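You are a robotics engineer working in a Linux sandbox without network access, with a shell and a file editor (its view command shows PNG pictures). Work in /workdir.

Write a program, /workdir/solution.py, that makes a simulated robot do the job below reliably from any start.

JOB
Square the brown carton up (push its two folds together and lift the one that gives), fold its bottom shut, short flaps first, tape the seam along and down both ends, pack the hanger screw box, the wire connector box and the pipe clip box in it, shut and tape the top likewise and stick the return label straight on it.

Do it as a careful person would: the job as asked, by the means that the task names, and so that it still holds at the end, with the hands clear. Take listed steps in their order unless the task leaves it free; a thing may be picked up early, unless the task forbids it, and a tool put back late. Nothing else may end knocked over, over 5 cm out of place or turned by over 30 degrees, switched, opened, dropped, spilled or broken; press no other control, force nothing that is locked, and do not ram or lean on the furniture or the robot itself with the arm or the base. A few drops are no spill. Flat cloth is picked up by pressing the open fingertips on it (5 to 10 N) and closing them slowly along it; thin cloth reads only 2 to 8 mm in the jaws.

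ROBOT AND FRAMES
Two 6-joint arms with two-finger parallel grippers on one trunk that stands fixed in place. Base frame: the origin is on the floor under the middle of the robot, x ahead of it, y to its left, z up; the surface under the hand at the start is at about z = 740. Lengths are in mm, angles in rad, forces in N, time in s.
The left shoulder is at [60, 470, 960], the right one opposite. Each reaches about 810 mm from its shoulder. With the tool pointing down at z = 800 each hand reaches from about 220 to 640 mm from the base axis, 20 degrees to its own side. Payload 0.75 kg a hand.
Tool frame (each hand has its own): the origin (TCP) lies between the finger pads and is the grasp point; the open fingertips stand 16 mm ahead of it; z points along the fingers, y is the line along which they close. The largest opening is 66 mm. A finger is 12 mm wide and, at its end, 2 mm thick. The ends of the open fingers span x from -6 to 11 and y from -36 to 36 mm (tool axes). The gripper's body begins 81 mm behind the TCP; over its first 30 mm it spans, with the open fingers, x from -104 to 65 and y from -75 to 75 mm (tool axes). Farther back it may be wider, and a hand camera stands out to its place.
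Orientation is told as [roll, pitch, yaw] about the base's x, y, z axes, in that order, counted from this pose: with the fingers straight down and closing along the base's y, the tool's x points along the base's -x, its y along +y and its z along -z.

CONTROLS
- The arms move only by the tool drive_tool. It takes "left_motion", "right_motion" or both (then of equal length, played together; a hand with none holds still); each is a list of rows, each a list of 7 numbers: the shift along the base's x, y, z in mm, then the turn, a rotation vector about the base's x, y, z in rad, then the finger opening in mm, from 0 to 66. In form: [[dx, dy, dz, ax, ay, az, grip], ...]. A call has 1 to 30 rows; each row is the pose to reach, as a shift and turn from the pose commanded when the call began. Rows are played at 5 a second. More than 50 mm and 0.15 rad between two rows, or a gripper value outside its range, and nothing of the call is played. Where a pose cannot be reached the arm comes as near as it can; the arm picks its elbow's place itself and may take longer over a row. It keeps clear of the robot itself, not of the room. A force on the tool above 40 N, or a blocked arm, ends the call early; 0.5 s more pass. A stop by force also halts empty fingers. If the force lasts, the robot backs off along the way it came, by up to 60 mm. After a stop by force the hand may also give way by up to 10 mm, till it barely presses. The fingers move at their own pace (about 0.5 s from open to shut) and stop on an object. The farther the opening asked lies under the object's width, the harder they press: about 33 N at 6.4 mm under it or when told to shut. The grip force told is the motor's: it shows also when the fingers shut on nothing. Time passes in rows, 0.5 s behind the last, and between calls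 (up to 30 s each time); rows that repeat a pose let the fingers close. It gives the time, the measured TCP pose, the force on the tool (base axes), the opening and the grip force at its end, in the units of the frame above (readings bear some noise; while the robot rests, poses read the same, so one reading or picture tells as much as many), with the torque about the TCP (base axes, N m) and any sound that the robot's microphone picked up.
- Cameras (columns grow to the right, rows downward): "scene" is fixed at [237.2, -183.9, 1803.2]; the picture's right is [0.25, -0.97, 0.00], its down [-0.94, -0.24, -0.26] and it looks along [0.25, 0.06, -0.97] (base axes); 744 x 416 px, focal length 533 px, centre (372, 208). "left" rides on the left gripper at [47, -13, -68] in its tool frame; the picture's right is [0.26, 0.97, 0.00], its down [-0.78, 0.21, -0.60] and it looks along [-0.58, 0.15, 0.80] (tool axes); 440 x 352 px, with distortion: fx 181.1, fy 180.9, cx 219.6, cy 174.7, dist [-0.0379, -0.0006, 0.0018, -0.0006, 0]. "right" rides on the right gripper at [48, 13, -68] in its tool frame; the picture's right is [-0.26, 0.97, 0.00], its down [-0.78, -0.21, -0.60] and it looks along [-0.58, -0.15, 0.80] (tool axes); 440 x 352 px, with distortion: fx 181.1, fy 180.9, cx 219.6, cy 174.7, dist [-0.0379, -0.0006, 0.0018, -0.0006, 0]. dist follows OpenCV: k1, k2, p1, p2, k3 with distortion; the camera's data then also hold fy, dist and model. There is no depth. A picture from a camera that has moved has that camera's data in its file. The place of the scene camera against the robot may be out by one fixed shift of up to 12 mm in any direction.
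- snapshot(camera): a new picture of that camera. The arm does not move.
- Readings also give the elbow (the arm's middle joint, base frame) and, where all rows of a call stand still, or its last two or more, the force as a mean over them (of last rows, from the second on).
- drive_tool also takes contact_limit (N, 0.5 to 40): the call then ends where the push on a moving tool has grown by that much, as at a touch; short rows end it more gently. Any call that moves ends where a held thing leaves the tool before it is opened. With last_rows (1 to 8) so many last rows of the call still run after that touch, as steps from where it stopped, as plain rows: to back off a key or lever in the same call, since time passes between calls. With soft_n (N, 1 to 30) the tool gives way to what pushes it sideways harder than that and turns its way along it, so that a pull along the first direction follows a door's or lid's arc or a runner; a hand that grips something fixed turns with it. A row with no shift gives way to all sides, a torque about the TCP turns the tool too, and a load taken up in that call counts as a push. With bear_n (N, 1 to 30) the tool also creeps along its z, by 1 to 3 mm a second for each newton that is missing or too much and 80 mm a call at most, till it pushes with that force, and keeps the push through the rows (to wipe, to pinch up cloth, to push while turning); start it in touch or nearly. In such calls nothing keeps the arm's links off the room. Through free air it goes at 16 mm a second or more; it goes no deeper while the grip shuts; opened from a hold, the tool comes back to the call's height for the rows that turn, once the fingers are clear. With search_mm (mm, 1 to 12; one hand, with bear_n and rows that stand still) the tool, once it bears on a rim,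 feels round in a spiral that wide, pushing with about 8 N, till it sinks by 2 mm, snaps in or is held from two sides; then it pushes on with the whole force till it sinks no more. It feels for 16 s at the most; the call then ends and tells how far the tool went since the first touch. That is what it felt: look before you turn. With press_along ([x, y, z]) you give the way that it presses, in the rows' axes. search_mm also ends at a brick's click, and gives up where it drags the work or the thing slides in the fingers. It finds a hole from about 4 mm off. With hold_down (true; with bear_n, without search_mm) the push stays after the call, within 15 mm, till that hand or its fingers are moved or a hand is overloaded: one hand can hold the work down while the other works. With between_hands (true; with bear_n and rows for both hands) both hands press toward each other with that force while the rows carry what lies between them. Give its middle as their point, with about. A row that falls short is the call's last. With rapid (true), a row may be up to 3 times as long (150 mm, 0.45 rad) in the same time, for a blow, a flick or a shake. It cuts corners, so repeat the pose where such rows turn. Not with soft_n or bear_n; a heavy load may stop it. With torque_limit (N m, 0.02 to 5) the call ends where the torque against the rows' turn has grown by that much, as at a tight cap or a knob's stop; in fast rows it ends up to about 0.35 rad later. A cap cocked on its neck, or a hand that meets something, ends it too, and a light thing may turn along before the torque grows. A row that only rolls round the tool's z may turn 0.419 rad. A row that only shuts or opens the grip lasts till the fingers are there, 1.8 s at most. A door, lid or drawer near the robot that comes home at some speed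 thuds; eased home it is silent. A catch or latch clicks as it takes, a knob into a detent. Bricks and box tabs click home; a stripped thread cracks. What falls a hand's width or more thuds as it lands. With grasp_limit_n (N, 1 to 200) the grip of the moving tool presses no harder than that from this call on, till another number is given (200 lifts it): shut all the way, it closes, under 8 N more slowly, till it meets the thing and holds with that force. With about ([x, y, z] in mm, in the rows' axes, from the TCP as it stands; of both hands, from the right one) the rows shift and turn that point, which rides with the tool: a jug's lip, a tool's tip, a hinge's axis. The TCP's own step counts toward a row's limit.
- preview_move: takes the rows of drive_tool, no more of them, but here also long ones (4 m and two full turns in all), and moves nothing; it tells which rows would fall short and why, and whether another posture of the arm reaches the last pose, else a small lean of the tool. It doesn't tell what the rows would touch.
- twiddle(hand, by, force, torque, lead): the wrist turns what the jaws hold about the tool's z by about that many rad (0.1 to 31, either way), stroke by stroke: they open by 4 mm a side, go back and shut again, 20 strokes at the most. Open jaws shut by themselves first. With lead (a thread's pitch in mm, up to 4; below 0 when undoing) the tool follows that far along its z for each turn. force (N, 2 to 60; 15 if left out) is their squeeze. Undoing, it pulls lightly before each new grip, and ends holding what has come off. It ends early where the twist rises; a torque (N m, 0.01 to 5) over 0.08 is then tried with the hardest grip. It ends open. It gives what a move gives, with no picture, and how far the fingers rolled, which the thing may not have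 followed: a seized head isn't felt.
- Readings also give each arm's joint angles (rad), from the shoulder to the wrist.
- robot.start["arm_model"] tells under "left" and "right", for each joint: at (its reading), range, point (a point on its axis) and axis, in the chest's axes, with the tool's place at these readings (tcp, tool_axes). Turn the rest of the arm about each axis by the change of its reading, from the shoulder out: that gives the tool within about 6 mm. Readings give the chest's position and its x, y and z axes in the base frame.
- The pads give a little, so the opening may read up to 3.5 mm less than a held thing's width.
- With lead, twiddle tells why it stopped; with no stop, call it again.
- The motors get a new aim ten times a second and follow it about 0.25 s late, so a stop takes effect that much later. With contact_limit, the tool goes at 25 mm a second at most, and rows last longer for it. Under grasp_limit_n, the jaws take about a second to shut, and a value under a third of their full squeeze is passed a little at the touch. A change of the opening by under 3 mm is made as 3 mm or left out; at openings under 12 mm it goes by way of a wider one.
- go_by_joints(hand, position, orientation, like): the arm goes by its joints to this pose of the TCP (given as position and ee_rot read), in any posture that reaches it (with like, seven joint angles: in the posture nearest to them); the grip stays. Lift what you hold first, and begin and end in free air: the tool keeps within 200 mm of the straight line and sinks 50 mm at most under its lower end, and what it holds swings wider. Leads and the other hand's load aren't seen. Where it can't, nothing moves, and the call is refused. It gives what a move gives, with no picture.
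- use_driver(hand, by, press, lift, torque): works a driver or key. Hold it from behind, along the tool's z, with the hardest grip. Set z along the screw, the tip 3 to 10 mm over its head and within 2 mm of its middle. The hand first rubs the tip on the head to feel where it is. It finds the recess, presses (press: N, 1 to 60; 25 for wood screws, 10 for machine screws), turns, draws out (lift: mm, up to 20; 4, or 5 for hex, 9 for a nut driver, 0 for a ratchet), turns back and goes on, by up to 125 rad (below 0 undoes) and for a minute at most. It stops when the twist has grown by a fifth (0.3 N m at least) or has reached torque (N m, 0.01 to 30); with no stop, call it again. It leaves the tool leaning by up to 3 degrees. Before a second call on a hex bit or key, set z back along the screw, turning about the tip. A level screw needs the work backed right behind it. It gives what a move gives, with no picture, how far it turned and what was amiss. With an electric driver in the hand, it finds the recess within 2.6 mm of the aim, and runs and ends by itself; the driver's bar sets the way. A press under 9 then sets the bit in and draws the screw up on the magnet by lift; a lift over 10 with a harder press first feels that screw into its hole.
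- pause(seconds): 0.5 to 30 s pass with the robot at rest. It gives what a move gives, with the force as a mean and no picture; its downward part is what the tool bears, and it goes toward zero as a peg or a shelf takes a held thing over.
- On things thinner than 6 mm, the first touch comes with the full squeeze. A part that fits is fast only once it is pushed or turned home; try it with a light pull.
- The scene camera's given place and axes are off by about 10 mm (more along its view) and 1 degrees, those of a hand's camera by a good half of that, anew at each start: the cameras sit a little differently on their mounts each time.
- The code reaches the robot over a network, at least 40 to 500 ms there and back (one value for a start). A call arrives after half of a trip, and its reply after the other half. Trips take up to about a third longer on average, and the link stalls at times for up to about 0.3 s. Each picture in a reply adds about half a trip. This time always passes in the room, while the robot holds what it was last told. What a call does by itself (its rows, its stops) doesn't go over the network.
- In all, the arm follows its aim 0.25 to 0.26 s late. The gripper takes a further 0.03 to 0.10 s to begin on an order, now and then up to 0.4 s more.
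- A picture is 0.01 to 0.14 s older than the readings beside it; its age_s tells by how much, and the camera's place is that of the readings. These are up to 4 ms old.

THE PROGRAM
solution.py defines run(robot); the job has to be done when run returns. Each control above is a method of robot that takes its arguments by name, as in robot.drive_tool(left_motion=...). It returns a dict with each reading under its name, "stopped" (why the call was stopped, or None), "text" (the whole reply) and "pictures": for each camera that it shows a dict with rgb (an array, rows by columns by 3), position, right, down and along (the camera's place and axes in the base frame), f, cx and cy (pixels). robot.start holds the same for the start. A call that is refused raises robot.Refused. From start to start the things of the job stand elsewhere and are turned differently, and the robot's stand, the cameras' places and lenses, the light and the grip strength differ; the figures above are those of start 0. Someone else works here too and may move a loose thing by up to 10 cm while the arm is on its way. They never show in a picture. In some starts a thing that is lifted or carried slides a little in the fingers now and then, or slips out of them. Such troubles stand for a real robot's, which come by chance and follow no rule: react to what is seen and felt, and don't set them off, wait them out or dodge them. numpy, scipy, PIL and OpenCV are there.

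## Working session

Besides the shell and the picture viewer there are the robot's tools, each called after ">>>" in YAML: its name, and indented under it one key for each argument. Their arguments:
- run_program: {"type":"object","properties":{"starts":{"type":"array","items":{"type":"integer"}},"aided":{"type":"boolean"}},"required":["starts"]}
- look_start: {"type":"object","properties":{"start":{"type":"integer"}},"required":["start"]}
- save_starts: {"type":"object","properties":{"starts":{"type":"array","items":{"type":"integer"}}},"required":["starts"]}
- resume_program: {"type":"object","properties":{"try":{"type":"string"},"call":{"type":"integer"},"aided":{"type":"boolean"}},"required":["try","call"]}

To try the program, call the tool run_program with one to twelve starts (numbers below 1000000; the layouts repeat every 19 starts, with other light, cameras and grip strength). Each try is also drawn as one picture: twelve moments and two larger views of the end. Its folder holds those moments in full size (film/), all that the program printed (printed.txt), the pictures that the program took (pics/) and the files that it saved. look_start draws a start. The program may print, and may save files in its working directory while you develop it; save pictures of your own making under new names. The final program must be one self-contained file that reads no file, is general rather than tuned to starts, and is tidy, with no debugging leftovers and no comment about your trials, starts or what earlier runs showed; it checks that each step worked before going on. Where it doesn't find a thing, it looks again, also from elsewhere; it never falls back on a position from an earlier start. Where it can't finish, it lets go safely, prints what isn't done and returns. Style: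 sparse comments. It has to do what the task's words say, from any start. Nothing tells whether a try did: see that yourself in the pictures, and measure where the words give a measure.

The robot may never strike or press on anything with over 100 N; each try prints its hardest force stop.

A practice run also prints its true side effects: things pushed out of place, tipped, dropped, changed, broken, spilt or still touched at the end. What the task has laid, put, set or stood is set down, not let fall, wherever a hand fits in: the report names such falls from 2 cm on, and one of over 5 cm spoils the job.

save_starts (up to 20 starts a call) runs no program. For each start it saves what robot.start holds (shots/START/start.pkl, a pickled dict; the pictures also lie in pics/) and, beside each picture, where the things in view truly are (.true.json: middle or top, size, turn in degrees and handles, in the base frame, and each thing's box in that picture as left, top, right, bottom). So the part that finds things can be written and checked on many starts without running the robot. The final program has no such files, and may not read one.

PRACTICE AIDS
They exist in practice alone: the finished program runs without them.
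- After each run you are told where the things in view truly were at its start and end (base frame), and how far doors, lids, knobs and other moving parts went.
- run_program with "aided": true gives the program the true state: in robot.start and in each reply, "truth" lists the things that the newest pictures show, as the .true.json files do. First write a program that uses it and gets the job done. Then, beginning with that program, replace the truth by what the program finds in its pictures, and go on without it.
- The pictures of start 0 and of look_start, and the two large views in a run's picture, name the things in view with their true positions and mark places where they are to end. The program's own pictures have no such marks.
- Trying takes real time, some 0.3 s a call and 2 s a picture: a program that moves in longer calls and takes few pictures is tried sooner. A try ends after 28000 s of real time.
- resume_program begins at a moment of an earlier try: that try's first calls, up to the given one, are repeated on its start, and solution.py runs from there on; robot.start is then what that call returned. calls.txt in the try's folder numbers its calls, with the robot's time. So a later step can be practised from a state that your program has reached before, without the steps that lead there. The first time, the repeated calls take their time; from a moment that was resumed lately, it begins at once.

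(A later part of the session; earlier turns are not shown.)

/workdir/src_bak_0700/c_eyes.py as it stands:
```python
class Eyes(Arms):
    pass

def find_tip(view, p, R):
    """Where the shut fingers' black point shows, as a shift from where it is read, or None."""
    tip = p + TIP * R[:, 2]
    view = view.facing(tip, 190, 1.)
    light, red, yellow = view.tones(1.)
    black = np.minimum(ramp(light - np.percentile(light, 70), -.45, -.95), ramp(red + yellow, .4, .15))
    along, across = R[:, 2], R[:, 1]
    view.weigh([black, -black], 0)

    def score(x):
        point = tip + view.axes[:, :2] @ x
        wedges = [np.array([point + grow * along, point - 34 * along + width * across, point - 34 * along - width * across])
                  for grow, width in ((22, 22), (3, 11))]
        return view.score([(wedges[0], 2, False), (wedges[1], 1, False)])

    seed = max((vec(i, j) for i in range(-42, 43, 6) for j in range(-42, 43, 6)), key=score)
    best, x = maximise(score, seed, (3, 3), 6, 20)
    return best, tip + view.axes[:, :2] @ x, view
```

```bash
cd /workdir && sed -n 520,1064p src/d_steps.py
```

```text
        self.jaws.update(left=56, right=26 if packed else 56)

        def at(h, a):
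            a = max(a, angles[h] - 25)
            if packed and h == 'right':
                return tip_at(flap_point(k, h, 56, min(a, 96), 42, 4), aim(k.az, 48))
            R = aim(k.az + 90 + 90 * SIDE[h], np.interp(a, (85, 160), (27, -3)), 180)
            return tip_at(flap_point(k, h, np.interp(a, (60, 135), (62, 48)), a, 8 * packed, 4), R)

        first = {h: at(h, -90) for h in HANDS}
        self.travel({h: (level(p + SIDE[h] * 45 * k.e, k.c[2] + 165), R) for h, (p, R) in first.items()})
        self.go(first)
        self.settle(first, 3)
        stations = [a for a in (-8, 0, 8, 16, 26, 38, 52, 68, 84, 102, 120, 138, 155, 168) if a > min(angles[h] for h in HANDS) - 20]
        self.track({h: [at(h, a) for a in stations] for h in HANDS}, step=6)
        if packed:
            self.sync('right')
            self.press('right', 18, hold_down=True)
        self.wait(1)
        done = HANDS[:1] if packed else HANDS
        self.go({h: [at(h, 130), at(h, 95), at(h, 70)] for h in done}, step=14)
        self.withdraw(**{h: 70 * Z + SIDE[h] * 50 * k.e for h in done})
        self.flaps.update(left=95, right=95)
        self.see_standing(*done)
        if packed and self.tip('right')[2] > k.c[2] + 70:
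            self.flaps['right'] = 55
        if min(self.flaps[h] for h in HANDS) < 82:
            raise Failed('a short flap stands up')

    def pinch_flap(self, flap):
        """Anchor the carton by a standing flap."""
        self.jaws['right'] = 66
        p, R = tip_at(flap_point(self.carton, flap, 62, self.flaps[flap], 10, 0), aim(self.carton.az, 28))
        self.travel({'right': (p + 70 * Z, R)})
        self.land('right', p, R)
        self.grip('right', 0)
        if p[0] > self.edges[0]:
            self.press('right', 8, tries=1, hold_down=True)

    def swing_flap(self, flap, along=68):
        """Push a long flap round its crease with the left fingertips and hold it down."""
        k, start = self.carton, self.flaps[flap]
        inward = k.f if flap == 'front' else -k.f
        R = aim(k.az + (180 if flap == 'front' else 192), 45)
        hinge = flap_point(k, flap, 0, 0, along, 0)

        def at(a):
            return hinge + np.interp(a, (10, 45, 90), (68, 61, 52)) * (sin(a) * inward + cos(a) * Z)

        self.jaws['left'] = 0
        p = tip_at(at(start - 25) if start > 0 else hinge + (FLAP * sin(start) - 29) * inward + 62 * cos(start) * Z, R)[0]
        self.travel({'left': within_reach('left', level(p, hinge[2] + 135), R)})
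        self.land('left', p, R)
        for a in [a for a in (-15, 0, 14, 28, 42, 56, 70) if a > start - 10]:
            lead = (self.cmd['left'][0] - self.pose('left')[0]) @ inward
            if lead > 48:
                raise Failed(f'the {flap} flap is stuck')
            slack = max(0, lead - np.interp(a, (42, 70), (45, 12)))
            self.shift('left', at(a) - self.tip('left') - slack * inward, step=6)
            log('    ', a, (self.tip('left') - hinge) @ np.stack([inward, Z], 1), lead)
        self.shift('left', at(86) + (68 - along) * k.e - self.tip('left'), step=8)
        self.press('left', 13, hold_down=True)
        log('    flap down', self.tip('left')[2] - hinge[2])
        if not -15 < self.tip('left')[2] - hinge[2] < 22:
            raise Failed(f'the {flap} flap would not go down')
        self.flaps[flap] = 90

    def hold_flap(self, flap):
        """The stiffer right arm holds the carton by a folded long flap."""
        k = self.carton
        self.jaws['right'] = 36
        p, R = tip_at(k.at(8, 46 if flap == 'back' else -46, 56), aim(k.az, 26, 0 if flap == 'back' else 180))
        self.travel({'right': within_reach('right', p + (115 if flap == 'back' else 80) * Z, R)})
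        self.land('right', p + 12 * Z, R)
        self.press('right', 14, hold_down=True)

    def straddle(self, side):
        """Spread the left fingers over the seam, which frees the right hand; too low, a finger would catch in it."""
        k, low = self.carton, self.tip('left')[2]
        self.sync('left')
        for rise in 16, 7, 7, 7, 7:
            if self.tip('left')[2] < low + 7:
                self.shift('left', rise * Z)
        self.jaws['left'] = 66
        self.shift('left', level(k.at(68, 8 * side) - self.tip('left'), 0), step=15, rest=3)
        for _ in range(3):
            across = k.local(self.tip('left'))[1]
            if abs(across) > 5:
                self.shift('left', -across * k.f, step=10)
        log('    straddle', self.tip('left')[2] - low)
        self.press('left', 10, hold_down=True)
        self.withdraw(right=100 * Z - 60 * k.e)
        if abs(self.see_standing('front', 'back').local(self.tip('left'))[1]) > 24:
            raise Failed('the fingers are beside the seam')

    def shut(self):
        """Fold all flaps, the short ones first; the left hand ends across the seam."""
        k = self.carton
        packed = k.c[2] == ON_BOTTOM
        first, last = ('front', 'back') if packed else ('back', 'front')
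        if self.flaps[first] < 40:
            if packed or min(self.flaps[h] for h in HANDS) < 88:
                self.fold_short()
                self.mark('long')
            if not packed:
                self.pinch_flap(last)
            self.swing_flap(first, -15 if packed else 68)
            self.sync('right')
            self.grip('right', 26 if packed else 66)
            self.shift('right', 65 * Z, step=20)
            self.see_standing()
            self.hold_flap(first)
            self.sync('left')
            self.shift('left', 130 * Z + 20 * k.e)
        else:
            self.hold_flap(first)
        self.swing_flap(last)
        self.straddle(-1 if packed else 1)
        if min(self.flaps.values()) < 76:
            raise Failed('a long flap stands up')

    def seal(self):
        """Shut the upper flaps and tape them, or do what is missing of that."""
        if self.carton.c[2] == ON_BOTTOM and self.flaps['front'] < 40:
            self.flaps['right'] = min(self.flaps['right'], 55)
        self.line_up(*(FLAPS[2:] if min(self.flaps[h] for h in HANDS) > 82 else HANDS))
        bare = HANDS
        if min(self.flaps.values()) < 76:
            self.shut()
        else:
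            bare = self.bare_halves()
            if 'right' in bare:
                self.hold_carton('left')
        if bare:
            self.mark('tape')
            self.tape(bare)
            self.mark('check')
            self.tapings += 1
            if self.bare_halves():
                if self.tapings < 4:
                    raise Failed('some of the seam is bare')
                print('Some of the seam may still be bare.')
        self.tapings = 0

    # ---- packing

    def spread_flap(self):
        """Bend the far flap outward, so that it lets the hand in."""
        k = self.line_up('back')
        if self.flaps['back'] < -12:
            return
        self.jaws['left'] = 0
        self.pinch_flap('front')

        def at(a):
            return tip_at(flap_point(k, 'back', 54, a, 55, -5), aim(k.az + 180 + np.interp(a, (-60, 0), (22, 5)), 35))

        p, R = at(25)
        self.travel({'left': [(p + 80 * Z + 60 * k.e, R), (p + 60 * Z, R)]})
        self.land('left', p, R)
        self.track({'left': [at(a) for a in (5, -12, -28, -42, -52, -60)]}, step=7)
        self.wait(1)
        self.go({'left': [at(-35), (at(-35)[0] + 110 * Z + 60 * k.e, at(-35)[1])]}, step=20)
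        self.sync('right')
        self.grip('right', 66)
        self.shift('right', 80 * Z, step=20)
        self.home()
        self.flaps['back'] = -18
        self.see_standing('back')
        if self.flaps['back'] > -8:
            raise Failed('the far flap sprang back')

    def pack_box(self, name):
        plan = PACKING[name]
        self.places['top'] = self.line_up()
        height = self.pick_box('left', name, 10)
        if not height and Thing(self.carton.c, self.carton.az, (LENGTH, WIDTH, WALL)).distance(self.boxes[name].c) == 0:
            print(f'The {name} has slipped into the carton.')
            del self.boxes[name]
            return self.home('left')
        if not height:
            self.park(name)
            height = self.pick_box('left', name, 10)
        if not height:
            raise Failed(f'the {name} is awkward to take')
        self.lift('left', ON_BOTTOM + 230 - self.cmd['left'][0][2])
        self.check_load()
        k = self.see_standing()
        R = aim(k.az + 180, plan['tilt'])
        floor = TABLE + 2 * CARD + plan['on'] + height

        def at(e, f, z):
            return within_reach('left', level(k.at(e - plan['ahead'], f), z), R)

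        e, top = plan['e'] + plan['slide'], ON_BOTTOM + 200
        self.travel({'left': [at(e / 2 + 110, 18, top + 30), at(e / 2, 18, top)]})
        stations = [(e / 2, 18, top - 100), (e / 2, 11, floor + 65), (e, 4, floor + 50), (e, 4, floor + 12)]
        for station in stations + [(plan['e'], 4, floor + 10)] * (plan['slide'] > 0):
            self.shift('left', at(*station)[0] - self.pose('left')[0], step=20)
            self.check_load()
            log('   at', k.local(self.pose('left')[0]), k.local(at(*station)[0]))
        self.shift('left', (floor - 3 - self.pose('left')[0][2]) * Z, step=7)
        self.check_load()
        log('   set down', self.pose('left')[0][2] - floor)
        if self.pose('left')[0][2] > floor + 18:
            raise Failed(f'the {name} does not go down')
        self.grip('left', 66)
        del self.load['left']
        self.go({'left': [at(e / 2, 10, floor + 75), at(e / 2, 18, top)]}, step=22)
        del self.boxes[name]
        self.home('left')

    # ---- taping

    def hover_over_gun(self):
        """Bring the open fingers over the handle, which the hand's camera finds from close by."""
        for _ in range(3):
            gun = self.gun
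            self.jaws['right'] = 56
            self.travel({'right': (gun.at(-100, 17, 160), aim(gun.az, 0))})
            self.gun = find_gun(self.view('right')) or self.see_gun()
            if norm(self.gun.c - gun.c) < 25 and abs(self.gun.az - gun.az) < 15:
                return self.gun
        raise Failed('the tape gun keeps moving')

    def grip_gun(self, along):
        self.land('right', self.gun.at(along, 17, 42), aim(self.gun.az, 0))
        self.grip('right', 0)
        if not self.holds('right'):
            raise Failed('the fingers missed the tape gun')

    def take_gun(self):
        """Lift the gun by its handle and let it swing down under the fingertips."""
        left = self.gun
        gun = self.hover_over_gun()
        if not self.gun_place or (norm(gun.c - left.c) > 30 and not self.gun_lost):
            self.gun_place = gun
        self.grip_gun(-100)
        self.load['right'], self.gun_lost = 'tape gun', True
        p, R = gun.at(-100, 17, 42), aim(gun.az, 0)
        self.go({'right': [(p + a * gun.e + b * Z, R) for a, b in ((20, 100), (70, 200), (50, 320))]}, step=20)
        self.check_load()
        self.go({'right': within_reach('right', level(p + 30 * gun.e, TABLE + 360), aim(gun.az, LEAN['right'] + 3))})
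        self.let_hang('right', LEVER['right'] - ROLLER_AT[0])

    def let_hang(self, hand, along, *cameras):
        """Ease the grip, so that the gun hangs about plumb, and see how it does."""
        self.check_load()
        self.grip(hand, 0, 10, 8)
        self.grip(hand, 0, 200, 5)
        self.check_load()
        down = self.pose(hand)[1].T @ -Z
        self.held = vec(np.degrees(np.arctan2(down[0], down[2])), along, 0, 0)
        self.see_held_gun(hand, hand, 'scene', *cameras)

    def gun_pose(self, hand, place, slope):
        """Tool pose for a place (along, across, up) of the roller; along and the handle point to the hand's side."""
        k = self.carton
        lean = np.degrees(np.arctan2(self.nose[0], self.nose[2] - TIP))
        if hand == 'left' and slope > 25:
            lean = min(lean, 18)
        R = turn(k.f, SIDE[hand] * (slope - 90)) @ aim(k.az - 90, lean)
        return within_reach(hand, k.at(SIDE[hand] * place[0], *place[1:]) - R @ self.nose, R)

    def roller(self, hand, pose=None):
        p, R = pose or self.pose(hand)
        return self.carton.local(p + R @ self.nose) * (SIDE[hand], 1, 1)

    def lay_strip(self, hand):
        """From the middle of the seam to the hand's own end and down that wall."""
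        k, off = self.carton, np.zeros(3)

        def roll(*stations, step=8):
            self.sounds.clear()
            self.go({hand: [self.gun_pose(hand, off + (along, 0, up), slope) for along, up, slope in stations]}, step=step)
            self.gst((stations[-1], self.sounds), hand)
            self.check_load()
            return 'rip' in ' '.join(self.sounds)

        def hover(along, up, slope):
            for _ in range(3):
                self.see_held_gun(hand, 'scene')
                miss = (along, 0, up) - self.roller(hand)
                if abs(miss[1]) < 5 and norm(miss) < 10:
                    break
                off[:] = self.roller(hand, self.cmd[hand]) - self.roller(hand)
                roll((along, up, slope), step=14)
            log('off', off, self.nose)

        roll((120, 160, 45), (-12, 150, 18), step=28)
        hover(-12, 100, 18)
        up = next((up for up in range(60, 5, -10) if roll((-12, up, 18))), None)
        if up is None:
            raise Failed('the tape does not take')
        up, deepest = up - 21, up - 33
        roll((-12, up, 18))
        for along, slope in (20, 18), (52, 18), (84, 16), (114, 14):
            if not roll((along, up, slope), step=10):
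                up = max(deepest, up - 6)
            off[1] -= .5 * self.roller(hand)[1]
        roll((152, up, 9), step=5)
        # Off the edge the roller drops, and against the wall it swerves away from the robot.
        off[1] -= self.roller(hand)[1] + 5
        up += 30 - self.roller(hand)[2]
        self.press(HANDS[hand == 'left'], 24, tries=1, hold_down=True)
        roll((141, up, 4))
        inward = -SIDE[hand] * k.e
        self.press(hand, 4, inward, tries=1)
        self.gst(((0,), self.sounds), hand)
        for height in 46, 28, 10:
            self.sounds.clear()
            _, across, up = self.roller(hand)
            self.shift(hand, (height - up) * Z - .6 * across * k.f, step=6, bear_n=4, press_along=list(inward))
            self.gst(((height,), self.sounds), hand)
        along, off[1], up = self.roller(hand, self.cmd[hand]) - off * (1, 0, 1)
        roll((along - 6, up + 10, 30), (along - 12, up + 25, 60), step=14)
        roll((190, 70, 65), (245, 140, 70), step=20)

    def pass_gun(self, giver, taker):
        """Hand the hanging gun over above the carton."""
        tips = {h: vec(270, -110, self.carton.c[2] + 105 + LEVER[h]) for h in HANDS}
        R = {'left': aim(-90, 80), 'right': aim(90, LEAN['right'] + 3)}
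        back = R[taker][:, 2] * -1
        self.jaws[taker] = 66
        self.travel({giver: tip_at(tips[giver] + 30 * Z, R[giver]),
                     taker: tip_at(tips[taker] + 60 * back + SIDE[taker] * 130 * Y, R[taker])})
        self.settle({giver: tip_at(tips[giver], R[giver])}, 5)
        self.let_hang(giver, self.held[1], *{'right'} - {giver})
        for _ in range(3):
            origin, axes = hanging_gun(giver, self.pose(giver), *self.held)
            goal = origin + (ROLLER_AT[0] - LEVER[taker]) * axes[:, 0] - (8 * back if taker == 'left' else 3 * back - 11 * Y)
            self.shift(taker, goal + 50 * back - self.tip(taker), step=20)
            self.settle({taker: tip_at(goal + 45 * back, R[taker])}, 2.5)
            self.shift(taker, goal - self.tip(taker), step=10)
            self.settle({taker: tip_at(goal, R[taker])}, 3)
            self.grip(taker, 0)
            self.gpose(taker)
            if 18 < self.opening(taker) < 27:
                break
            self.grip(taker, 66)
            self.shift(taker, 60 * back, step=20)
            self.see_held_gun(giver, 'right', 'scene')
        else:
            raise Failed('the tape gun could not be handed over')
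        self.grip(giver, 66)
        self.load, self.held[1] = {taker: 'tape gun'}, LEVER[taker] - ROLLER_AT[0]
        self.shift(giver, -50 * R[giver][:, 2] + SIDE[giver] * 90 * Y, step=20)
        self.gpose(taker)
        self.check_load()

    def hold_carton(self, hand):
        k = self.carton
        self.jaws[hand] = 66
        p, R = tip_at(k.at(SIDE[hand] * 85, 0, 56), aim(k.az + 90 + 90 * SIDE[hand], 45))
        self.travel({hand: (p + 80 * Z + SIDE[hand] * 30 * k.e, R)})
        self.land(hand, p + 14 * Z, R)
        self.press(hand, 12, hold_down=True)

    def let_go(self, hand):
        self.sync(hand)
        self.shift(hand, 90 * Z + SIDE[hand] * 90 * self.carton.e)

    def put_gun_back(self):
        """Set the gun's head down, lower its handle toward the robot and push it straight."""
        if 'left' in self.load:
            self.pass_gun('left', 'right')
            self.home('left')
        self.mark('back')
        gun = self.gun = self.gun_place
        self.let_hang('right', self.held[1])
        radius = ROLLER_AT[0] + self.held[1] + 4
        head = gun.at(145, 17, 29)

        def at(slope, lean):
            return within_reach('right', *tip_at(head + radius * (sin(slope) * Z - cos(slope) * gun.e), aim(gun.az, lean)))

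        p, R = at(66, 55)
        self.travel({'right': [(level(p, self.cmd['right'][0][2]), aim(gun.az, 28)), (p + 90 * Z, R)]})
        self.go({'right': (p + 15 * Z, R)}, step=10)
        self.grip('right', 0, 15, 4)
        self.go({'right': [at(52, 35), at(38, 15), at(24, 0), at(10, 0)]}, step=14)
        self.shift('right', at(0, 0)[0] - 3 * Z - self.pose('right')[0], step=6)
        self.grip('right', 56)
        self.load = {}
        self.shift('right', 120 * Z)
        self.slide_gun(gun)
        self.gun_lost = False

    def slide_gun(self, place):
        for again in True, True, False:
            gun = self.hover_over_gun()
            log('   gun off by', gun.c - place.c, gun.az - place.az)
            if not again or (norm(gun.c - place.c) < 22 and abs(gun.az - place.az) < 12):
                break
            self.grip_gun(-55)
            self.go({'right': (place.at(-55, 17, 55), aim(place.az, 0))}, step=10, swing=.06)
            self.settle({'right': (place.at(-55, 17, 44), aim(place.az, 0))}, 4)
            self.grip('right', 56)
            self.shift('right', 120 * Z)

    def tape(self, bare):
        """Each hand tapes its half of the seam while the other holds the carton; the left one does so already."""
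        self.take_gun()
        self.gpose('right')
        if 'right' in bare:
            self.see_standing()
            self.go({'right': self.gun_pose('right', (330, 0, 60), 75)})
            self.mark('strip1')
            self.lay_strip('right')
            self.mark('pass1')
            self.let_go('left')
        if 'left' in bare:
            self.pass_gun('right', 'left')
            self.travel({'left': tip_at(vec(320, 220, self.carton.c[2] + 105 + LEVER['left']), aim(0, LEAN['left'])), 'right': HOME['right']})
            self.let_hang('left', self.held[1])
            self.gpose('left')
            self.mark('strip2')
            self.see_standing('front', 'back')
            if min(self.flaps.values()) < 70:
                raise Failed('the tape does not hold the flaps')
            self.hold_carton('right')
            self.lay_strip('left')
            self.mark('pass2')
            self.let_go('right')
        else:
            self.home('left')
        self.put_gun_back()
        self.home()

    # ---- the label

    def take_label(self, hand, skew, roll):
        self.jaws[hand] = 30
        p, R = label_grip(self.label, skew, roll, 40)
        self.travel({hand: [(p + 140 * Z, R), (p + 12 * Z, R)]})
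        self.settle({hand: (p, R)}, 2, 3)
        label = find_label(self.view('scene'), self.on_table)
        if not label or norm(label.c - self.label.c) > 12:
            raise Failed('the label was moved')
        p, R = label_grip(label, skew, roll)
        self.shift(hand, p - self.pose(hand)[0], step=8)
        self.settle({hand: (p, R)}, 2.5, 1)
        self.grip(hand, 0)
        p, R = self.cmd[hand]
        self.go({hand: [(p - 30 * label.e + 20 * Z, R), (p - 40 * label.e + 125 * Z, R)]}, step=12)
        self.label_hold = hand, turn(Z, -label.az) @ R

    def lay_label(self, hand, grasp):
        """Lower the label's free end on the carton, where the other hand pins it, and slip the fingers out."""
        k, s, other = self.carton, SIDE[hand], HANDS[hand == 'left']
        az, off = k.az + 90 + 90 * s, np.zeros(3)
        R = turn(Z, az) @ grasp

        def tips(e, up):
            return within_reach(hand, *tip_at(k.at(s * e, LABEL_PLACE, TOP_FACE + up) - off, R))

        self.travel({hand: tips(25, 100)})
        try:
            seen = self.see_standing()
        except Failed:
            seen = k
        if norm(seen.c - k.c) > 10 or abs(seen.az - k.az) > 3:
            k, az, R = seen, az + seen.az - k.az, turn(Z, seen.az - k.az) @ R
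            self.go({hand: tips(25, 100)})
        self.carton = k
        for _ in range(3):
            self.settle({hand: tips(25, 78)}, 2.5)
            self.lab('hover')
            held = fit_held_label(self.view('scene'), self.tip(hand), az)
            if held is None:
                self.label_hold = None
                raise Failed('the label is not in the fingers')
            off = held[1] * heading(az - 90)
            if abs(held[2]) < 2.5:
                break
            R = turn(Z, -held[2]) @ R
            self.go({hand: (self.cmd[hand][0] + tips(25, 78)[0] - self.pose(hand)[0], turn(Z, -held[2]) @ self.cmd[hand][1])})
        for e, up in (26, 45), (34, 25), (40, 10):
            self.shift(hand, tips(e, up)[0] - self.pose(hand)[0], step=8)
            self.lab(up)
        self.jaws[other] = 40
        p, Q = tip_at(k.at(-s * 5, LABEL_PLACE, TOP_FACE), aim(k.az + 90 - 90 * s, 35))
        self.travel({other: (p + 90 * Z - s * 40 * k.e, Q)})
        self.land(other, p + 14 * Z, Q)
        self.press(other, 8, hold_down=True)
        self.lab('pressed')
        self.grip(hand, 14)
        self.label_hold, self.label_laid = None, True
        self.shift(hand, -45 * R[:, 2], step=6)
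        self.lab('drawn')
        self.shift(hand, 100 * Z + s * 50 * k.e)
        self.sync(other)
        self.shift(other, 90 * Z)
        self.home()

    def dab_label(self, label):
        """Press the label on all over; wiping would drag the carton along."""
        k = self.carton
        hand = 'right' if k.c[1] < 80 else 'left'
        self.jaws[hand] = 50
        R = aim(k.az + 90 + 90 * SIDE[hand], 30)
        spots = [tip_at(k.at(*label.at(SIDE[hand] * e)), R)[0] for e in (44, 22, 0, -22, -44)]
        self.travel({hand: (spots[0] + 70 * Z, R)})
        self.land(hand, spots[0] + 20 * Z, R)
        for p in spots:
            self.shift(hand, level(p - self.pose(hand)[0], 0), step=12)
            self.press(hand, 7, tries=3)
            self.lab('dab')
            self.sync(hand)
            self.shift(hand, 28 * Z, step=14)
        self.withdraw(**{hand: 80 * Z})

    def stick_label(self):
        k = self.see_standing()
        if not (self.label_hold or self.label_laid and find_stuck_label(self.view('scene'), k)):
            self.see_label()
            self.home()
            _, hand, skew, roll, place = plan_label(self.label, self.obstacles(), self.edges, k)
            log(hand, skew, roll, place.c, place.az)
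            if norm(level(place.c - k.c, 0)) > 15:
                self.slide(place)
            self.mark('take')
            self.take_label(hand, skew, roll)
            self.mark('lay')
            self.see_standing()
        if self.label_hold:
            self.lay_label(*self.label_hold)
        k = self.see_standing()
        label = find_stuck_label(self.view('scene'), k)
        if not label:
            raise Failed('the label is not on the carton')
        self.dab_label(label)
        label = find_stuck_label(self.view('scene'), self.see_standing())
        if not label:
            raise Failed('the label came off')
        log('label at', label.c, label.az)
        self.lab('end')
        if abs(label.az) > 8:
            print(f'The label is {abs(label.az):.0f} degrees askew.')

    def steps(self):
        return [('clear the table', self.clear_table), ('square the carton up', self.stand_up), ('shut and tape its bottom', self.seal),
                ('turn it over', self.turn_over), ('open its top', self.spread_flap),
                *[(f'pack the {name}', self.pack_box, name) for name in PACKING],
                ('shut and tape its top', self.seal), ('stick the label on', self.stick_label)]
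```

```bash
cd /workdir && cat src/a_base.py src/b_world.py src/e_run.py
```

```text
"""Erect, tape, pack, shut and label a carton with two arms (mm, degrees, N)."""
import itertools
import math

import cv2
import numpy as np
from scipy.optimize import least_squares

X, Y, Z = np.eye(3)
HANDS = ('left', 'right')
SIDE = {'left': 1, 'right': -1}
DOWN = np.diag([-1., 1, -1])
TABLE = 740.
TIP, WRIST = 16., 199.7
UPPER, FORE, CRANK = np.hypot(300, 60), 300., np.arctan2(60, 300)
RANGE = np.array([[-3.05, 3.05], [-1.81, 1.22], [.04, 3.1], [-3.05, 3.05], [.1, 2.19], [-3.05, 3.05]])
SHOULDER = {h: np.array([60., 470 * SIDE[h], 960]) for h in HANDS}


class Failed(Exception):
    """A step that did not work out."""


# ---------------------------------------------------------------- geometry

def vec(*a):
    return np.array(a, float)


def norm(v):
    return float(np.linalg.norm(v))


def unit(v):
    return v / np.linalg.norm(v)


def sin(a):
    return np.sin(np.radians(a))


def cos(a):
    return np.cos(np.radians(a))


def wrap(a, period=360):
    return (a + period / 2) % period - period / 2


def heading(a):
    return vec(cos(a), sin(a), 0)


def azimuth(v):
    return np.degrees(np.arctan2(v[1], v[0]))


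def level(p, z):
    return vec(p[0], p[1], z)


def rotation(v):
    return cv2.Rodrigues(np.array(v, float))[0]


def turn(axis, a):
    return rotation(axis * np.radians(a))


def rotvec(R):
    v = vec(R[2, 1] - R[1, 2], R[0, 2] - R[2, 0], R[1, 0] - R[0, 1]) / 2
    s, c = norm(v), (np.trace(R) - 1) / 2
    return v * np.arctan2(s, c) / s if s > 1e-9 else cv2.Rodrigues(R)[0].ravel()


def aim(az, tilt, roll=0):
    """Tool that points down, swung up by tilt toward az; at roll 0 its camera is underneath."""
    return turn(Z, az) @ turn(-Y, tilt) @ DOWN @ turn(Z, roll)


def tip_at(p, R):
    return p - TIP * R[:, 2], R


def joints(hand, p, R):
    """Joint angles for a tool pose; a pose too far away gets the stretched arm."""
    w = p - WRIST * R[:, 2] - SHOULDER[hand]
    d = np.clip(norm(w), 30, UPPER + FORE - .01)
    waist, rise = np.arctan2(w[1], w[0]), np.arctan2(norm(w[:2]), w[2])
    upper = rise - np.arccos((d * d + UPPER ** 2 - FORE ** 2) / (2 * d * UPPER)) - CRANK
    fore = rise + np.arccos((d * d + FORE ** 2 - UPPER ** 2) / (2 * d * FORE))
    M = (rotation(Z * waist) @ rotation(Y * fore)).T @ R
    return vec(waist, upper, fore - upper, np.arctan2(M[1, 2], M[0, 2]),
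               np.arccos(np.clip(M[2, 2], -1, 1)), np.arctan2(M[2, 1], -M[2, 0]))


def tool_pose(hand, q):
    p, R = SHOULDER[hand], np.eye(3)
    links = (0 * Z, vec(60, 0, 300), FORE * Z, 0 * Z, 0 * Z, WRIST * Z)
    for axis, link, a in zip((Z, Y, Y, Z, Y, Z), links, q):
        R = R @ rotation(axis * a)
        p = p + R @ link
    return p, R


def offset_pose(hand, pose, offsets):
    """The pose with every joint turned on by its offset."""
    q = joints(hand, *pose)
    (p0, R0), (p1, R1) = tool_pose(hand, q), tool_pose(hand, q + offsets)
    return pose[0] + p1 - p0, R1 @ R0.T @ pose[1]


def stretch(hand, p, R):
    return norm(p - WRIST * R[:, 2] - SHOULDER[hand])


def reaches(hand, p, R, limit=592):
    q = joints(hand, p, R)
    return stretch(hand, p, R) < limit and np.all(q > RANGE[:, 0] + .06) and np.all(q < RANGE[:, 1] - .06)


def within_reach(hand, p, R, limit=596):
    """The pose, drawn level toward the shoulder as far as the arm needs."""
    w = p - WRIST * R[:, 2] - SHOULDER[hand]
    over = norm(w[:2]) - np.sqrt(max(limit ** 2 - w[2] ** 2, 0))
    return p - max(over, 0) * unit(level(w, 0)), R


def blend(a, b, t):
    return a[0] + t * (b[0] - a[0]), rotation(t * rotvec(b[1] @ a[1].T)) @ a[1]


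def row_count(a, b, step, swing):
    return max(1, int(np.ceil(max(norm(b[0] - a[0]) / step, norm(rotvec(b[1] @ a[1].T)) / swing))))


# ---------------------------------------------------------------- moving

HOME = {'left': (vec(290, 470, 1090), DOWN), 'right': (vec(260, -570, 1090), DOWN)}


class Arms:
    """Keeps track of the commanded poses and turns poses into rows; the joints' offsets are allowed for."""

    def __init__(self, robot):
        self.robot, self.read = robot, robot.start
        self.errors = {h: np.zeros(12) for h in HANDS}
        self.cmd = {h: self.pose(h) for h in HANDS}
        self.jaws = {h: 66. for h in HANDS}
        self.sounds, self.unsure, self.stopped = [], set(), None

    def call(self, control, **args):
        reply = getattr(self.robot, control)(**args)
        if 'left_position' in reply:
            self.read = reply
        if reply.get('heard'):
            self.sounds.append(str(reply['heard']))
        return reply

    def wait(self, seconds):
        self.call('pause', seconds=seconds)

    def as_read(self, hand, pose):
        return offset_pose(hand, pose, -self.errors[hand][:6])

    def as_true(self, hand, pose):
        return offset_pose(hand, pose, self.errors[hand][:6])

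    def reading(self, hand):
        r, p, y = self.read[hand + '_ee_rot']
        return vec(*self.read[hand + '_position']), rotation(Z * y) @ rotation(Y * p) @ rotation(X * r) @ DOWN

    def pose(self, hand):
        return self.as_true(hand, self.reading(hand))

    def tip(self, hand):
        p, R = self.pose(hand)
        return p + TIP * R[:, 2]

    def opening(self, hand):
        return self.read[hand + '_opening']

    def force(self, hand):
        return vec(*self.read[hand + '_ft_force'])

    def sync(self, *hands):
        for h in hands:
            self.cmd[h] = self.pose(h)
            self.unsure.add(h)

    def play(self, paths, **options):
        """Drive through lists of read poses, one a row after the first; False if the robot stopped short."""
        now = {h: path[0] for h, path in paths.items()}
        for i in range(1, max(map(len, paths.values())), 30):
            part = {h: path[i:i + 30] for h, path in paths.items()}
            rows = {h + '_motion': [[*map(float, p - now[h][0]), *map(float, rotvec(R @ now[h][1].T)), float(self.jaws[h])]
                                    for p, R in part[h]] for h in part}
            reply = self.call('drive_tool', **rows, **options)
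            self.stopped = reply['stopped']
            if self.stopped or any('out of reach' in key for key in reply):
                self.sync(*part)
                return False
            for h in part:
                p, R = part[h][-1]
                if 'bear_n' in options and 'between_hands' not in options:
                    d = unit(vec(*options['press_along']))
                    p = p + d * ((self.reading(h)[0] - p) @ d)
                    self.unsure.add(h)
                now[h] = p, R
                self.cmd[h] = self.as_true(h, now[h])
        return True

    def go(self, ways, step=35, swing=.12, rest=0, **options):
        """Straight lines through the given poses of each hand, in step with each other."""
        ways = {h: [self.as_read(h, pose) for pose in [self.cmd[h]] + (way if isinstance(way, list) else [way])]
                for h, way in ways.items()}
        paths = {h: way[:1] for h, way in ways.items()}
        for k in range(1, max(len(way) for way in ways.values())):
            legs = {h: (way[min(k - 1, len(way) - 1)], way[min(k, len(way) - 1)]) for h, way in ways.items()}
            n = max(row_count(*leg, step, swing) for leg in legs.values())
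            for h, leg in legs.items():
                paths[h] += [blend(*leg, j / n) for j in range(1, n + 1)]
        return self.play({h: path + path[-1:] * rest for h, path in paths.items()}, **options)

    def shift(self, hand, by, **options):
        p, R = self.cmd[hand]
        return self.go({hand: within_reach(hand, p + by, R)}, **options)

    def lift(self, hand, height):
        """Up, and in from full stretch, where the elbow's friction would read as a great force."""
        p, R = self.cmd[hand]
        return self.go({hand: within_reach(hand, p + height * Z, R, 562)}, step=20)

    def travel(self, ways):
        """Through free air, evenly in the joints, so that no joint runs into its stop, but never sagging below the straight way."""
        paths = {}
        for h, way in ways.items():
            paths[h], a = [], joints(h, *self.cmd[h])
            for goal in way if isinstance(way, list) else [way]:
                b = joints(h, *within_reach(h, *goal))
                fine = [tool_pose(h, a + t * (b - a)) for t in np.linspace(0, 1, 13)]
                n = max(row_count(u, v, 44 / 12, .135 / 12) for u, v in zip(fine, fine[1:]))
                for t in np.arange(1, n + 1) / n:
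                    p, R = tool_pose(h, a + t * (b - a))
                    paths[h].append(within_reach(h, level(p, max(p[2], (1 - t) * fine[0][0][2] + t * fine[-1][0][2])), R, 600))
                a = b
        if not self.go(paths, step=49, swing=.148):
            raise Failed('an arm was stopped on its way')

    def home(self, *hands):
        self.travel({h: HOME[h] for h in hands or HANDS})
        for h in self.unsure & set(hands or HANDS):
            self.call('go_by_joints', hand=h, position=list(HOME[h][0]), orientation=[0, 0, 0])
            self.cmd[h] = self.as_true(h, HOME[h])
            self.unsure.remove(h)

    def settle(self, goals, tolerance=2.5, tries=2):
        """Take out the lag of the soft joints."""
        for _ in range(tries):
            off = {h: goal[0] - self.pose(h)[0] for h, goal in goals.items()}
            if max(map(norm, off.values())) < tolerance:
                break
            self.go({h: within_reach(h, self.cmd[h][0] + off[h] * min(1, 30 / (norm(off[h]) + .1)),
                                     goals[h][1] @ self.pose(h)[1].T @ self.cmd[h][1], 603) for h in goals})

    def land(self, hand, p, R):
        """Come down to a pose from above, allowing for the lag that shows on the way."""
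        self.go({hand: within_reach(hand, p + 36 * Z, R)}, step=22)
        for _ in range(2):
            off = p - self.pose(hand)[0]
            if norm(off) > 4:
                self.shift(hand, off, step=12)

    def grip(self, hand, width, force=200, rows=3):
        self.jaws[hand] = width
        self.go({hand: self.cmd[hand]}, rest=rows, grasp_limit_n=force)

    def press(self, hand, force, along=-Z, tries=5, **options):
        """Creep until the tool bears on something with that force."""
        for _ in range(tries):
            before = self.pose(hand)[0]
            self.go({hand: self.cmd[hand]}, rest=9, bear_n=force, press_along=list(map(float, along)), **options)
            if (self.pose(hand)[0] - before) @ along < 2:
                return True
        return False

    def track(self, ways, lead=None, most=.18, **options):
        """Follow poses one call each, leading with the waist by as much as it lags."""
        lead = lead or dict.fromkeys(ways, 0.)
        for poses in zip(*ways.values()):
            goals = dict(zip(ways, poses))
            swung = {h: within_reach(h, SHOULDER[h] + rotation(Z * lead[h]) @ (p - SHOULDER[h]),
                                     rotation(Z * lead[h]) @ R, 602) for h, (p, R) in goals.items()}
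            if not self.go(swung, **options):
                break
            for h, (p, R) in goals.items():
                arm = level(p - SHOULDER[h], 0)
                lead[h] = np.clip(lead[h] + .9 * (p - self.pose(h)[0]) @ np.cross(Z, arm) / (arm @ arm), -most, most)
        return lead
# ---------------------------------------------------------------- the things

LENGTH, WIDTH, WALL, FLAP, CARD = 240., 170., 94., 85., 4.
ON_FLAPS, ON_BOTTOM = TABLE + 135, TABLE + 53
BOXES = {'hanger screw box': (105, 55, 40), 'wire connector box': (85, 52, 40), 'pipe clip box': (80, 50, 36)}
FEEDER, LABEL, GUN = (145, 118, 75), (114, 76), (330, 125, 65)
FLAPS = ('left', 'right', 'front', 'back')
FAR_LIMIT, ROBOT_FRONT = 690., 200.
LABEL_HEIGHT, LABEL_PLACE, DROOP, TOP_FACE = TABLE + 75, -41., 31, 54.
# Balls (x, y, z, radius) that wrap the open hand, in its tool frame.
HAND_BALLS = np.array([(0, s * y, z, r) for s in (1, -1) for y, z, r in ((36, 12, 5), (42, -12, 12), (48, -50, 22), (55, -97, 22))]
                      + [(45, 0, -85, 22), (-80, 0, -102, 26), (0, 0, -140, 35), (0, 0, -200, 40)], float)


class Thing:
    """Something on the table: e points along it, f across it."""

    def __init__(self, c, az, size=None):
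        self.c, self.az, self.size = vec(*c), az, size
        c, s = math.cos(math.radians(az)), math.sin(math.radians(az))
        self.axes = np.array([[c, s, 0], [s, -c, 0], [0, 0, 1]])
        self.e, self.f = self.axes[:2]

    def at(self, e=0., f=0., z=0.):
        return self.c + e * self.e + f * self.f + z * Z

    def local(self, p):
        return (p - self.c) @ self.axes.T

    def outline(self):
        return np.array([self.at(i * self.size[0] / 2, j * self.size[1] / 2) for i in np.linspace(-1, 1, 9)
                         for j in np.linspace(-1, 1, 5)])

    def distance(self, p):
        d = self.local(p)
        over = np.stack([abs(d[..., 0]) - self.size[0] / 2, abs(d[..., 1]) - self.size[1] / 2,
                         p[..., 2] - TABLE - self.size[2]], -1)
        return np.linalg.norm(np.maximum(over, 0), axis=-1)


TOP = Thing((0, 0, TABLE), 0, (4000, 4000, 0))
PLATFORM = Thing((0, 0, TABLE), 0, (2 * ROBOT_FRONT, 1400, 95))


def gun_parts(gun):
    """Handle, frame and roll."""
    return [Thing(gun.at(e, f), gun.az, size) for e, f, size in ((-93, 17, (135, 32, 48)), (45, 18, (220, 95, 60)), (30, -6, (100, 112, 60)))]


def hand_gap(p, R, things):
    balls = p + HAND_BALLS[:, :3] @ R.T
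    return min([(t.distance(balls) - HAND_BALLS[:, 3]).min() for t in things], default=99)


def flap_point(k, flap, radius, angle, along=0., off=5.):
    """On the outer face of an upper flap of the standing carton; angle 90 is shut."""
    out, half, hinge, side = {'left': (k.e, LENGTH / 2 + 1, 47, k.f), 'right': (-k.e, LENGTH / 2 + 1, 47, k.f),
                              'front': (-k.f, WIDTH / 2 + 1, 51.5, k.e), 'back': (k.f, WIDTH / 2 + 1, 51.5, k.e)}[flap]
    return (k.c + half * out + hinge * Z + along * side + radius * (cos(angle) * Z - sin(angle) * out)
            + off * (cos(angle) * out + sin(angle) * Z))


# What each stage needs round the carton: rectangles (e0, e1, f0, f1) that must be free above a height,
# places (e, f, z) that each wrist must reach, the ends of its middle line, and their good and least distance
# from the table's edge.
FOOT = (-130, 130, -90, 90, 0)
STAGES = {
    'square': dict(free=[(-290, 134, -138, 138, 0), (0, 198, -138, 138, 50), (0, 270, -20, 20, 0),
                         (170, 250, -105, 65, 50), (-430, 0, -40, 40, 0)],
                   left=[(290, 0, 895), (370, 0, 830)], right=[(-70, 0, 1060), (-190, 0, 1110), (-450, 0, 900)],
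                   ends=(-300, 150), margin=(42, 17), wish=None),
    'bottom': dict(free=[FOOT, (-290, 290, -30, 30, 45)],
                   left=[(218, 83, 1150), (221, -115, 1170), (150, 0, 1110)],
                   right=[(-91, -87, 1180), (-87, 46, 1150), (-497, -164, 930), (-340, 0, 875)],
                   ends=(-120, 120), margin=(108, 42), wish=(395, -60, 90)),
    'top': dict(free=[FOOT, (-400, 340, -45, 35, 45)],
                left=[(210, 100, 1040), (221, -115, 1090), (24, 0, 975), (0, -24, 1020), (90, 0, 1160)],
                right=[(-91, -87, 1100), (-87, 46, 1070), (-497, -164, 850), (-340, 0, 815)],
                ends=(-120, 120), margin=(105, 42), wish=(395, 0, 90)),
}


def zone_gaps(centres, az, zones, points):
    """Least distance of points (x, y, top) from the zones, for each carton place."""
    d = points[None, :, :2] - centres[:, None, :2]
    e, f = d @ heading(az)[:2], d @ heading(az - 90)[:2]
    gaps = [np.where(points[:, 2] > TABLE + z, np.maximum(np.maximum(e0 - e, e - e1), np.maximum(f0 - f, f - f1)), 99).min(1)
            for e0, e1, f0, f1, z in zones]
    return np.min(gaps, 0)


def outlines(things):
    return np.array([level(p, TABLE + t.size[2]) for t in things for p in t.outline()])


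def place_costs(need, things, edges, now, centres, az, lane=None):
    """How awkward each place of the carton is for a stage; with a lane to keep free, it is slid there."""
    (edge, left_edge), points = edges, outlines(things)
    wish = need['wish'] or (*now.c[:2], 90)
    cost = (.0005 if lane else .004) * np.sum((centres[:, :2] - wish[:2]) ** 2, 1) + (.05 if lane else .3) * (az - wish[2]) ** 2
    gap = zone_gaps(centres, az, need['free'], points)
    if lane:
        gap = np.minimum(gap, zone_gaps(centres, az, [FOOT], outlines([lane])) + 15)
        for t in .3, .6:
            gap = np.minimum(gap, zone_gaps(now.c + t * (centres - now.c), now.az + t * (az - now.az), [FOOT], points) + 10)
    cost += .25 * np.maximum(0, 40 - gap) ** 2 + 12 * np.maximum(0, 15 - gap) ** 2
    for h in HANDS:
        for e, f, z in need[h]:
            wrist = centres + e * heading(az) + f * heading(az - 90) + z * Z
            cost += np.maximum(0, np.linalg.norm(wrist - SHOULDER[h], axis=1) - 565) ** 2
            cost += (z < 920) * np.maximum(0, ROBOT_FRONT + 100 + f / 2 - wrist[:, 0]) ** 2
    near, far = sorted(end * cos(az) for end in need['ends'])
    for margin, weight in zip(need['margin'], (.6, 12)):
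        cost += weight * np.maximum(0, edge + margin - near - centres[:, 0]) ** 2
    cost += np.maximum(0, ROBOT_FRONT + 150 - near / (2 if need['wish'] else 1) - centres[:, 0]) ** 2
    cost += np.maximum(0, centres[:, 0] + 150 + far - FAR_LIMIT) ** 2
    return cost + .5 * np.maximum(0, centres[:, 1] + (135 if lane else 265) - left_edge) ** 2


def plan_place(need, things, edges, now, lane=None, turns=None):
    """The least cost and its place."""
    centres = np.array([(x, y, 0.) for x in np.arange(330, 560, 5) for y in np.arange(-380, 300 if lane else 120, 10)])
    if turns is None:
        turns = range(70, 111, 10) if lane else range(80, 111, 5) if need['wish'] else range(75, 126, 5)
    costs = np.array([place_costs(need, things, edges, now, centres, az, lane) for az in turns])
    i, j = np.unravel_index(costs.argmin(), costs.shape)
    return costs[i, j], Thing(centres[j], turns[i])


def label_grip(label, skew, roll, back=0):
    return tip_at(label.at(-40) - back * heading(label.az + skew), aim(label.az + skew, 72, roll))


def plan_label(label, things, edges, now):
    """Which hand takes the label, how, and where the carton must stand to let it."""
    plans = []
    for hand, skew, roll in itertools.product(HANDS, (0, 15, -15, 30, -30), (90, -90)):
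        s, other = SIDE[hand], HANDS[hand == 'left']
        poses = [label_grip(label, skew, roll, back) for back in (0, 45)]
        if all(reaches(hand, *pose) for pose in poses):
            p, R = poses[1]
            lane = Thing(p - 105 * R[:, 2] - 20 * R[:, 0], label.az + skew, (200, 170, 100))
            need = {'free': [FOOT, (-330, 330, -45, 35, 45)], 'ends': (-120, 120), 'margin': (92, 42), 'wish': (*now.c[:2], now.az),
                    hand: [(s * (39 + 205 * cos(skew)), LABEL_PLACE - s * 205 * sin(skew), 940), (s * 350, 0, 880)],
                    other: [(-s * 110, LABEL_PLACE, 1005), (-s * 350, 0, 880)]}
            cost, place = plan_place(need, things, edges, now, lane)
            plans.append((cost + .15 * skew ** 2 + max(0, stretch(hand, *poses[0]) - 565) ** 2, hand, skew, roll, place))
    if not plans:
        raise Failed('the label is out of reach')
    return min(plans, key=lambda plan: plan[0])
def run(robot):
    job = Job(robot)
    steps = job.steps()
    for i, (_, *step) in enumerate(steps):
        if not job.persist(*step):
            job.give_up()
            print('Not done: ' + '; '.join(words for words, *_ in steps[i:]) + '.')
            return
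    print('The carton is packed, taped and labelled.')
```

```bash
cd /workdir && cat src/c_eyes.py && cat t2.py twhere.py lg.sh 2>/dev/null | head -80
```

```text
# ---------------------------------------------------------------- looking

# Fingertip places of both hands, then azimuth, tilt and roll, for the pictures that calibrate the cameras.
LOOKS = (((340, 60, 1030), (340, -640, 1025), 0, 12, 0), ((450, 250, 870), (450, -400, 870), 20, 10, 0),
         ((400, 110, 900), (400, -200, 900), 90, 0, 0), ((400, 90, 880), (400, -190, 880), 90, 45, 0),
         ((330, 0, 1000), (330, -200, 1000), 90, 60, 180))


class Eyes(Arms):
    """Finds the things and keeps track of them."""

    def __init__(self, robot):
        super().__init__(robot)
        self.camera = None
        self.boxes, self.flaps, self.wall_angle = {}, dict.fromkeys(FLAPS, 0), 2

    def view(self, camera):
        view = View.of(self.call('snapshot', camera=camera)['pictures'][camera])
        if self.camera is None:
            return view
        if camera == 'scene':
            return view.moved(self.camera[:3], self.camera[3:])
        return view.carried(self.reading(camera), self.pose(camera), self.errors[camera][6:])

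    def calibrate(self):
        self.jaws.update(left=66, right=66)
        self.home()
        scene, shots = self.view('scene'), {h: [(self.view(h), self.reading(h))] for h in HANDS}
        for *tips, az, tilt, roll in LOOKS:
            self.travel({h: tip_at(vec(*tip), aim(-SIDE[h] * az, tilt, SIDE[h] * roll)) for h, tip in zip(HANDS, tips)})
            for h in HANDS:
                shots[h].append((self.view(h), self.reading(h)))
        self.home()
        x, y, az, _ = find_flat(scene, scene.blank())[1]
        points, flat = ground(), Thing(Thing((x, y, TABLE), az).at(-83), az, (408, 274, 9))
        points[..., 2] += 9 * (flat.distance(points) == 0)
        self.camera, self.errors = calibrate(scene, shots, points)
        self.cmd = {h: self.as_true(h, self.cmd[h]) for h in HANDS}

    def survey(self):
        if self.camera is None:
            self.calibrate()
        scene = self.view('scene')
        self.edges = find_edges(scene)
        fit, (x, y, az, _) = find_flat(scene, scene.blank())
        if fit < LEAST_FIT:
            raise Failed('the carton is not to be seen')
        self.carton, self.empty = Thing((x, y, TABLE + CARD), az), scene.blank()
        self.remember(scene, lying_faces(scene, x, y, az, 2), True)
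        self.see_label()
        self.see_boxes(*BOXES)
        self.see_gun()
        self.home()

    def remember(self, scene, faces, first=False):
        """Keep a picture of the table without the carton; later, only lit wood is added to it."""
        old, new = self.empty.tones(1.), scene.tones(1.)
        better = bare_wood(new) & (~bare_wood(old) | (new[0] > old[0] + .06))
        take = (cv2.dilate(scene.paint(faces), disc(5)) == 0) & (better | first)
        self.empty.rgb[take] = scene.rgb[take]

    def on_table(self, p):
        return (p[..., 0] > self.edges[0] - 15) & (p[..., 0] < FAR_LIMIT) & (p[..., 1] < self.edges[1] + 20)

    def look_down(self, spot):
        """A picture of a spot on the table from the nearer hand, which then leaves again."""
        hand, tilt = HANDS[int(spot[1] < -60)], np.interp(spot[0], (380, 620), (0, 25))
        self.jaws[hand] = 66
        self.travel({hand: (level(spot - (20 + 5 * tilt) * X, 1040), aim(0, tilt))})
        view = self.view(hand)
        self.home(hand)
        return view

    def see_label(self):
        for spot in None, (570, 40), (570, -100):
            self.label = find_label(self.look_down(vec(*spot, TABLE)) if spot else self.view('scene'), self.on_table)
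            if self.label:
                self.feeder = Thing(level(self.label.at(14), TABLE), self.label.az, FEEDER)
                return self.label
        raise Failed('the label is not to be seen')

    def box_in(self, view, name, centre, span, others):
        return find_box(view, name, centre, span,
                        lambda p: self.on_table(p) & np.all([t.distance(p) > 12 for t in (self.feeder, *others)], 0))

    def see_boxes(self, *names):
        """Look over the whole table; where glare washes a colour out, a hand looks again from close by."""
        found, view, tried = dict.fromkeys(names, (0, None)), self.view('scene'), []
        sweep = [vec(x, y, TABLE) for x in (320, 500) for y in (-130, 90, 310)]
        while view:
            for name in sorted(names, key=TINTS.get):
                others = [box for other, (share, box) in found.items() if other != name and share > SURE_BOX]
                others += [box for other, box in self.boxes.items() if other not in names]
                if found[name][0] <= SURE_BOX:
                    found[name] = max(found[name], self.box_in(view, name, vec(450, 80, TABLE), 860, others), key=lambda fit: fit[0])
            unsure = [box.c for share, box in found.values() if share <= SURE_BOX and box]
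            spots = [p for p in unsure + sweep if all(norm(p - q) > 70 for q in tried)]
            tried += spots[:1]
            view = spots and min(share for share, _ in found.values()) <= SURE_BOX and self.look_down(spots[0])
        for name, (share, box) in found.items():
            if share < LEAST_BOX:
                raise Failed(f'the {name} is not to be seen')
            self.boxes[name] = box

    def see_box(self, hand, name):
        others = [box for other, box in self.boxes.items() if other != name]
        share, box = self.box_in(self.view(hand), name, self.boxes[name].c, 400, others)
        there = share > (LEAST_BOX if norm(box.c - self.boxes[name].c) < 20 else SURE_BOX)
        if there:
            self.boxes[name] = box
        else:
            self.shift(hand, 100 * Z)
            self.home(hand)
            self.see_boxes(*self.boxes)
        return there

    def see_gun(self):
        self.jaws['right'] = 66
        for y in -640, -500, -780:
            self.travel({'right': (vec(340, y, 1040), aim(0, 12))})
            gun = find_gun(self.view('right'))
            if gun:
                self.gun = gun
                return gun
        raise Failed('the tape gun is not to be seen')

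    def see_held_gun(self, hand, *cameras):
        held = fit_hanging([self.view(camera) for camera in cameras], hand, self.pose(hand), self.held)
        if held is not None:
            self.held = held
        origin, axes = hanging_gun(hand, (0 * Z, np.eye(3)), *self.held)
        self.nose = origin + axes @ ROLLER_AT

    def see_lying(self, wide=True):
        scene, k = self.view('scene'), self.carton
        fit, x = fit_lying(scene, self.empty, vec(*k.c[:2], k.az, self.wall_angle), wide)
        if fit < LEAST_FIT * (1 if wide else .3):
            raise Failed('the carton is not where it lay')
        self.carton, self.wall_angle = Thing((x[0], x[1], TABLE + CARD), x[2]), max(x[3], 0)
        if wide:
            self.remember(scene, lying_faces(scene, *x))
        return self.carton

    def see_standing(self, *free):
        scene, k = self.view('scene'), self.carton
        fit, x = fit_standing(scene, self.empty, k.c[2], vec(*k.c[:2], k.az, 0, *self.flaps.values()), free)
        if fit < LEAST_FIT:
            raise Failed('the carton is not where it stood')
        self.carton = Thing((x[0], x[1], k.c[2]), x[2])
        self.flaps.update({flap: angle for flap, angle in zip(FLAPS, x[4:]) if flap in free})
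        self.remember(scene, standing_faces(scene, k.c[2], *x))
        return self.carton

    def bare_halves(self):
        """The hands whose half of the seam, or whose end, lacks tape."""
        k, scene = self.see_standing(), self.view('scene')
        self.jaws.update(left=66, right=66)
        self.travel({h: (k.at(SIDE[h] * 215, 0, 105), aim(k.az + 90 + 90 * SIDE[h], 38)) for h in HANDS})
        bare = [h for h in HANDS if not taped([scene, self.view(h)], k, SIDE[h])]
        self.home()
        return bare
from tl import *
import sys
out=[];lab=[]
for a in sys.argv[1:]:
    d=load(a); v=cview(d); out.append(v.rgb[...,::-1]); lab.append(a)
mont(out,2,'v/a.png',1,lab)
from tl import *
import sys
last=None
for f in sorted(glob.glob(f'/workdir/runs/{sys.argv[1]}/p/*.pkl')):
    d=pickle.load(open(f,'rb')); T={t['name']:t for t in d['truth'] or []}
    t=T.get(sys.argv[2]); now=t and (t['centre'],t['yaw'],t.get('tilt'))
    if (t or f.endswith('scene.pkl')) and now!=last: print(f[-14:],d['step'],d['who'][-3:],now); last=now
#!/bin/bash
# lg.sh [from-pattern] [q]: compact log of the last run; q hides plain moves
f=$(./last.sh)/log.txt
if [ -n "$2" ]; then sed -n "/${1:-.}/,\$p" $f | grep -v '^#' --line-buffered | cut -c1-220; sed -n "/${1:-.}/,\$p" $f | grep '^#.*\(!!\|{\)' | cut -c1-200 | head -20; else sed -n "/${1:-.}/,\$p" $f | cut -c1-220; fi
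```

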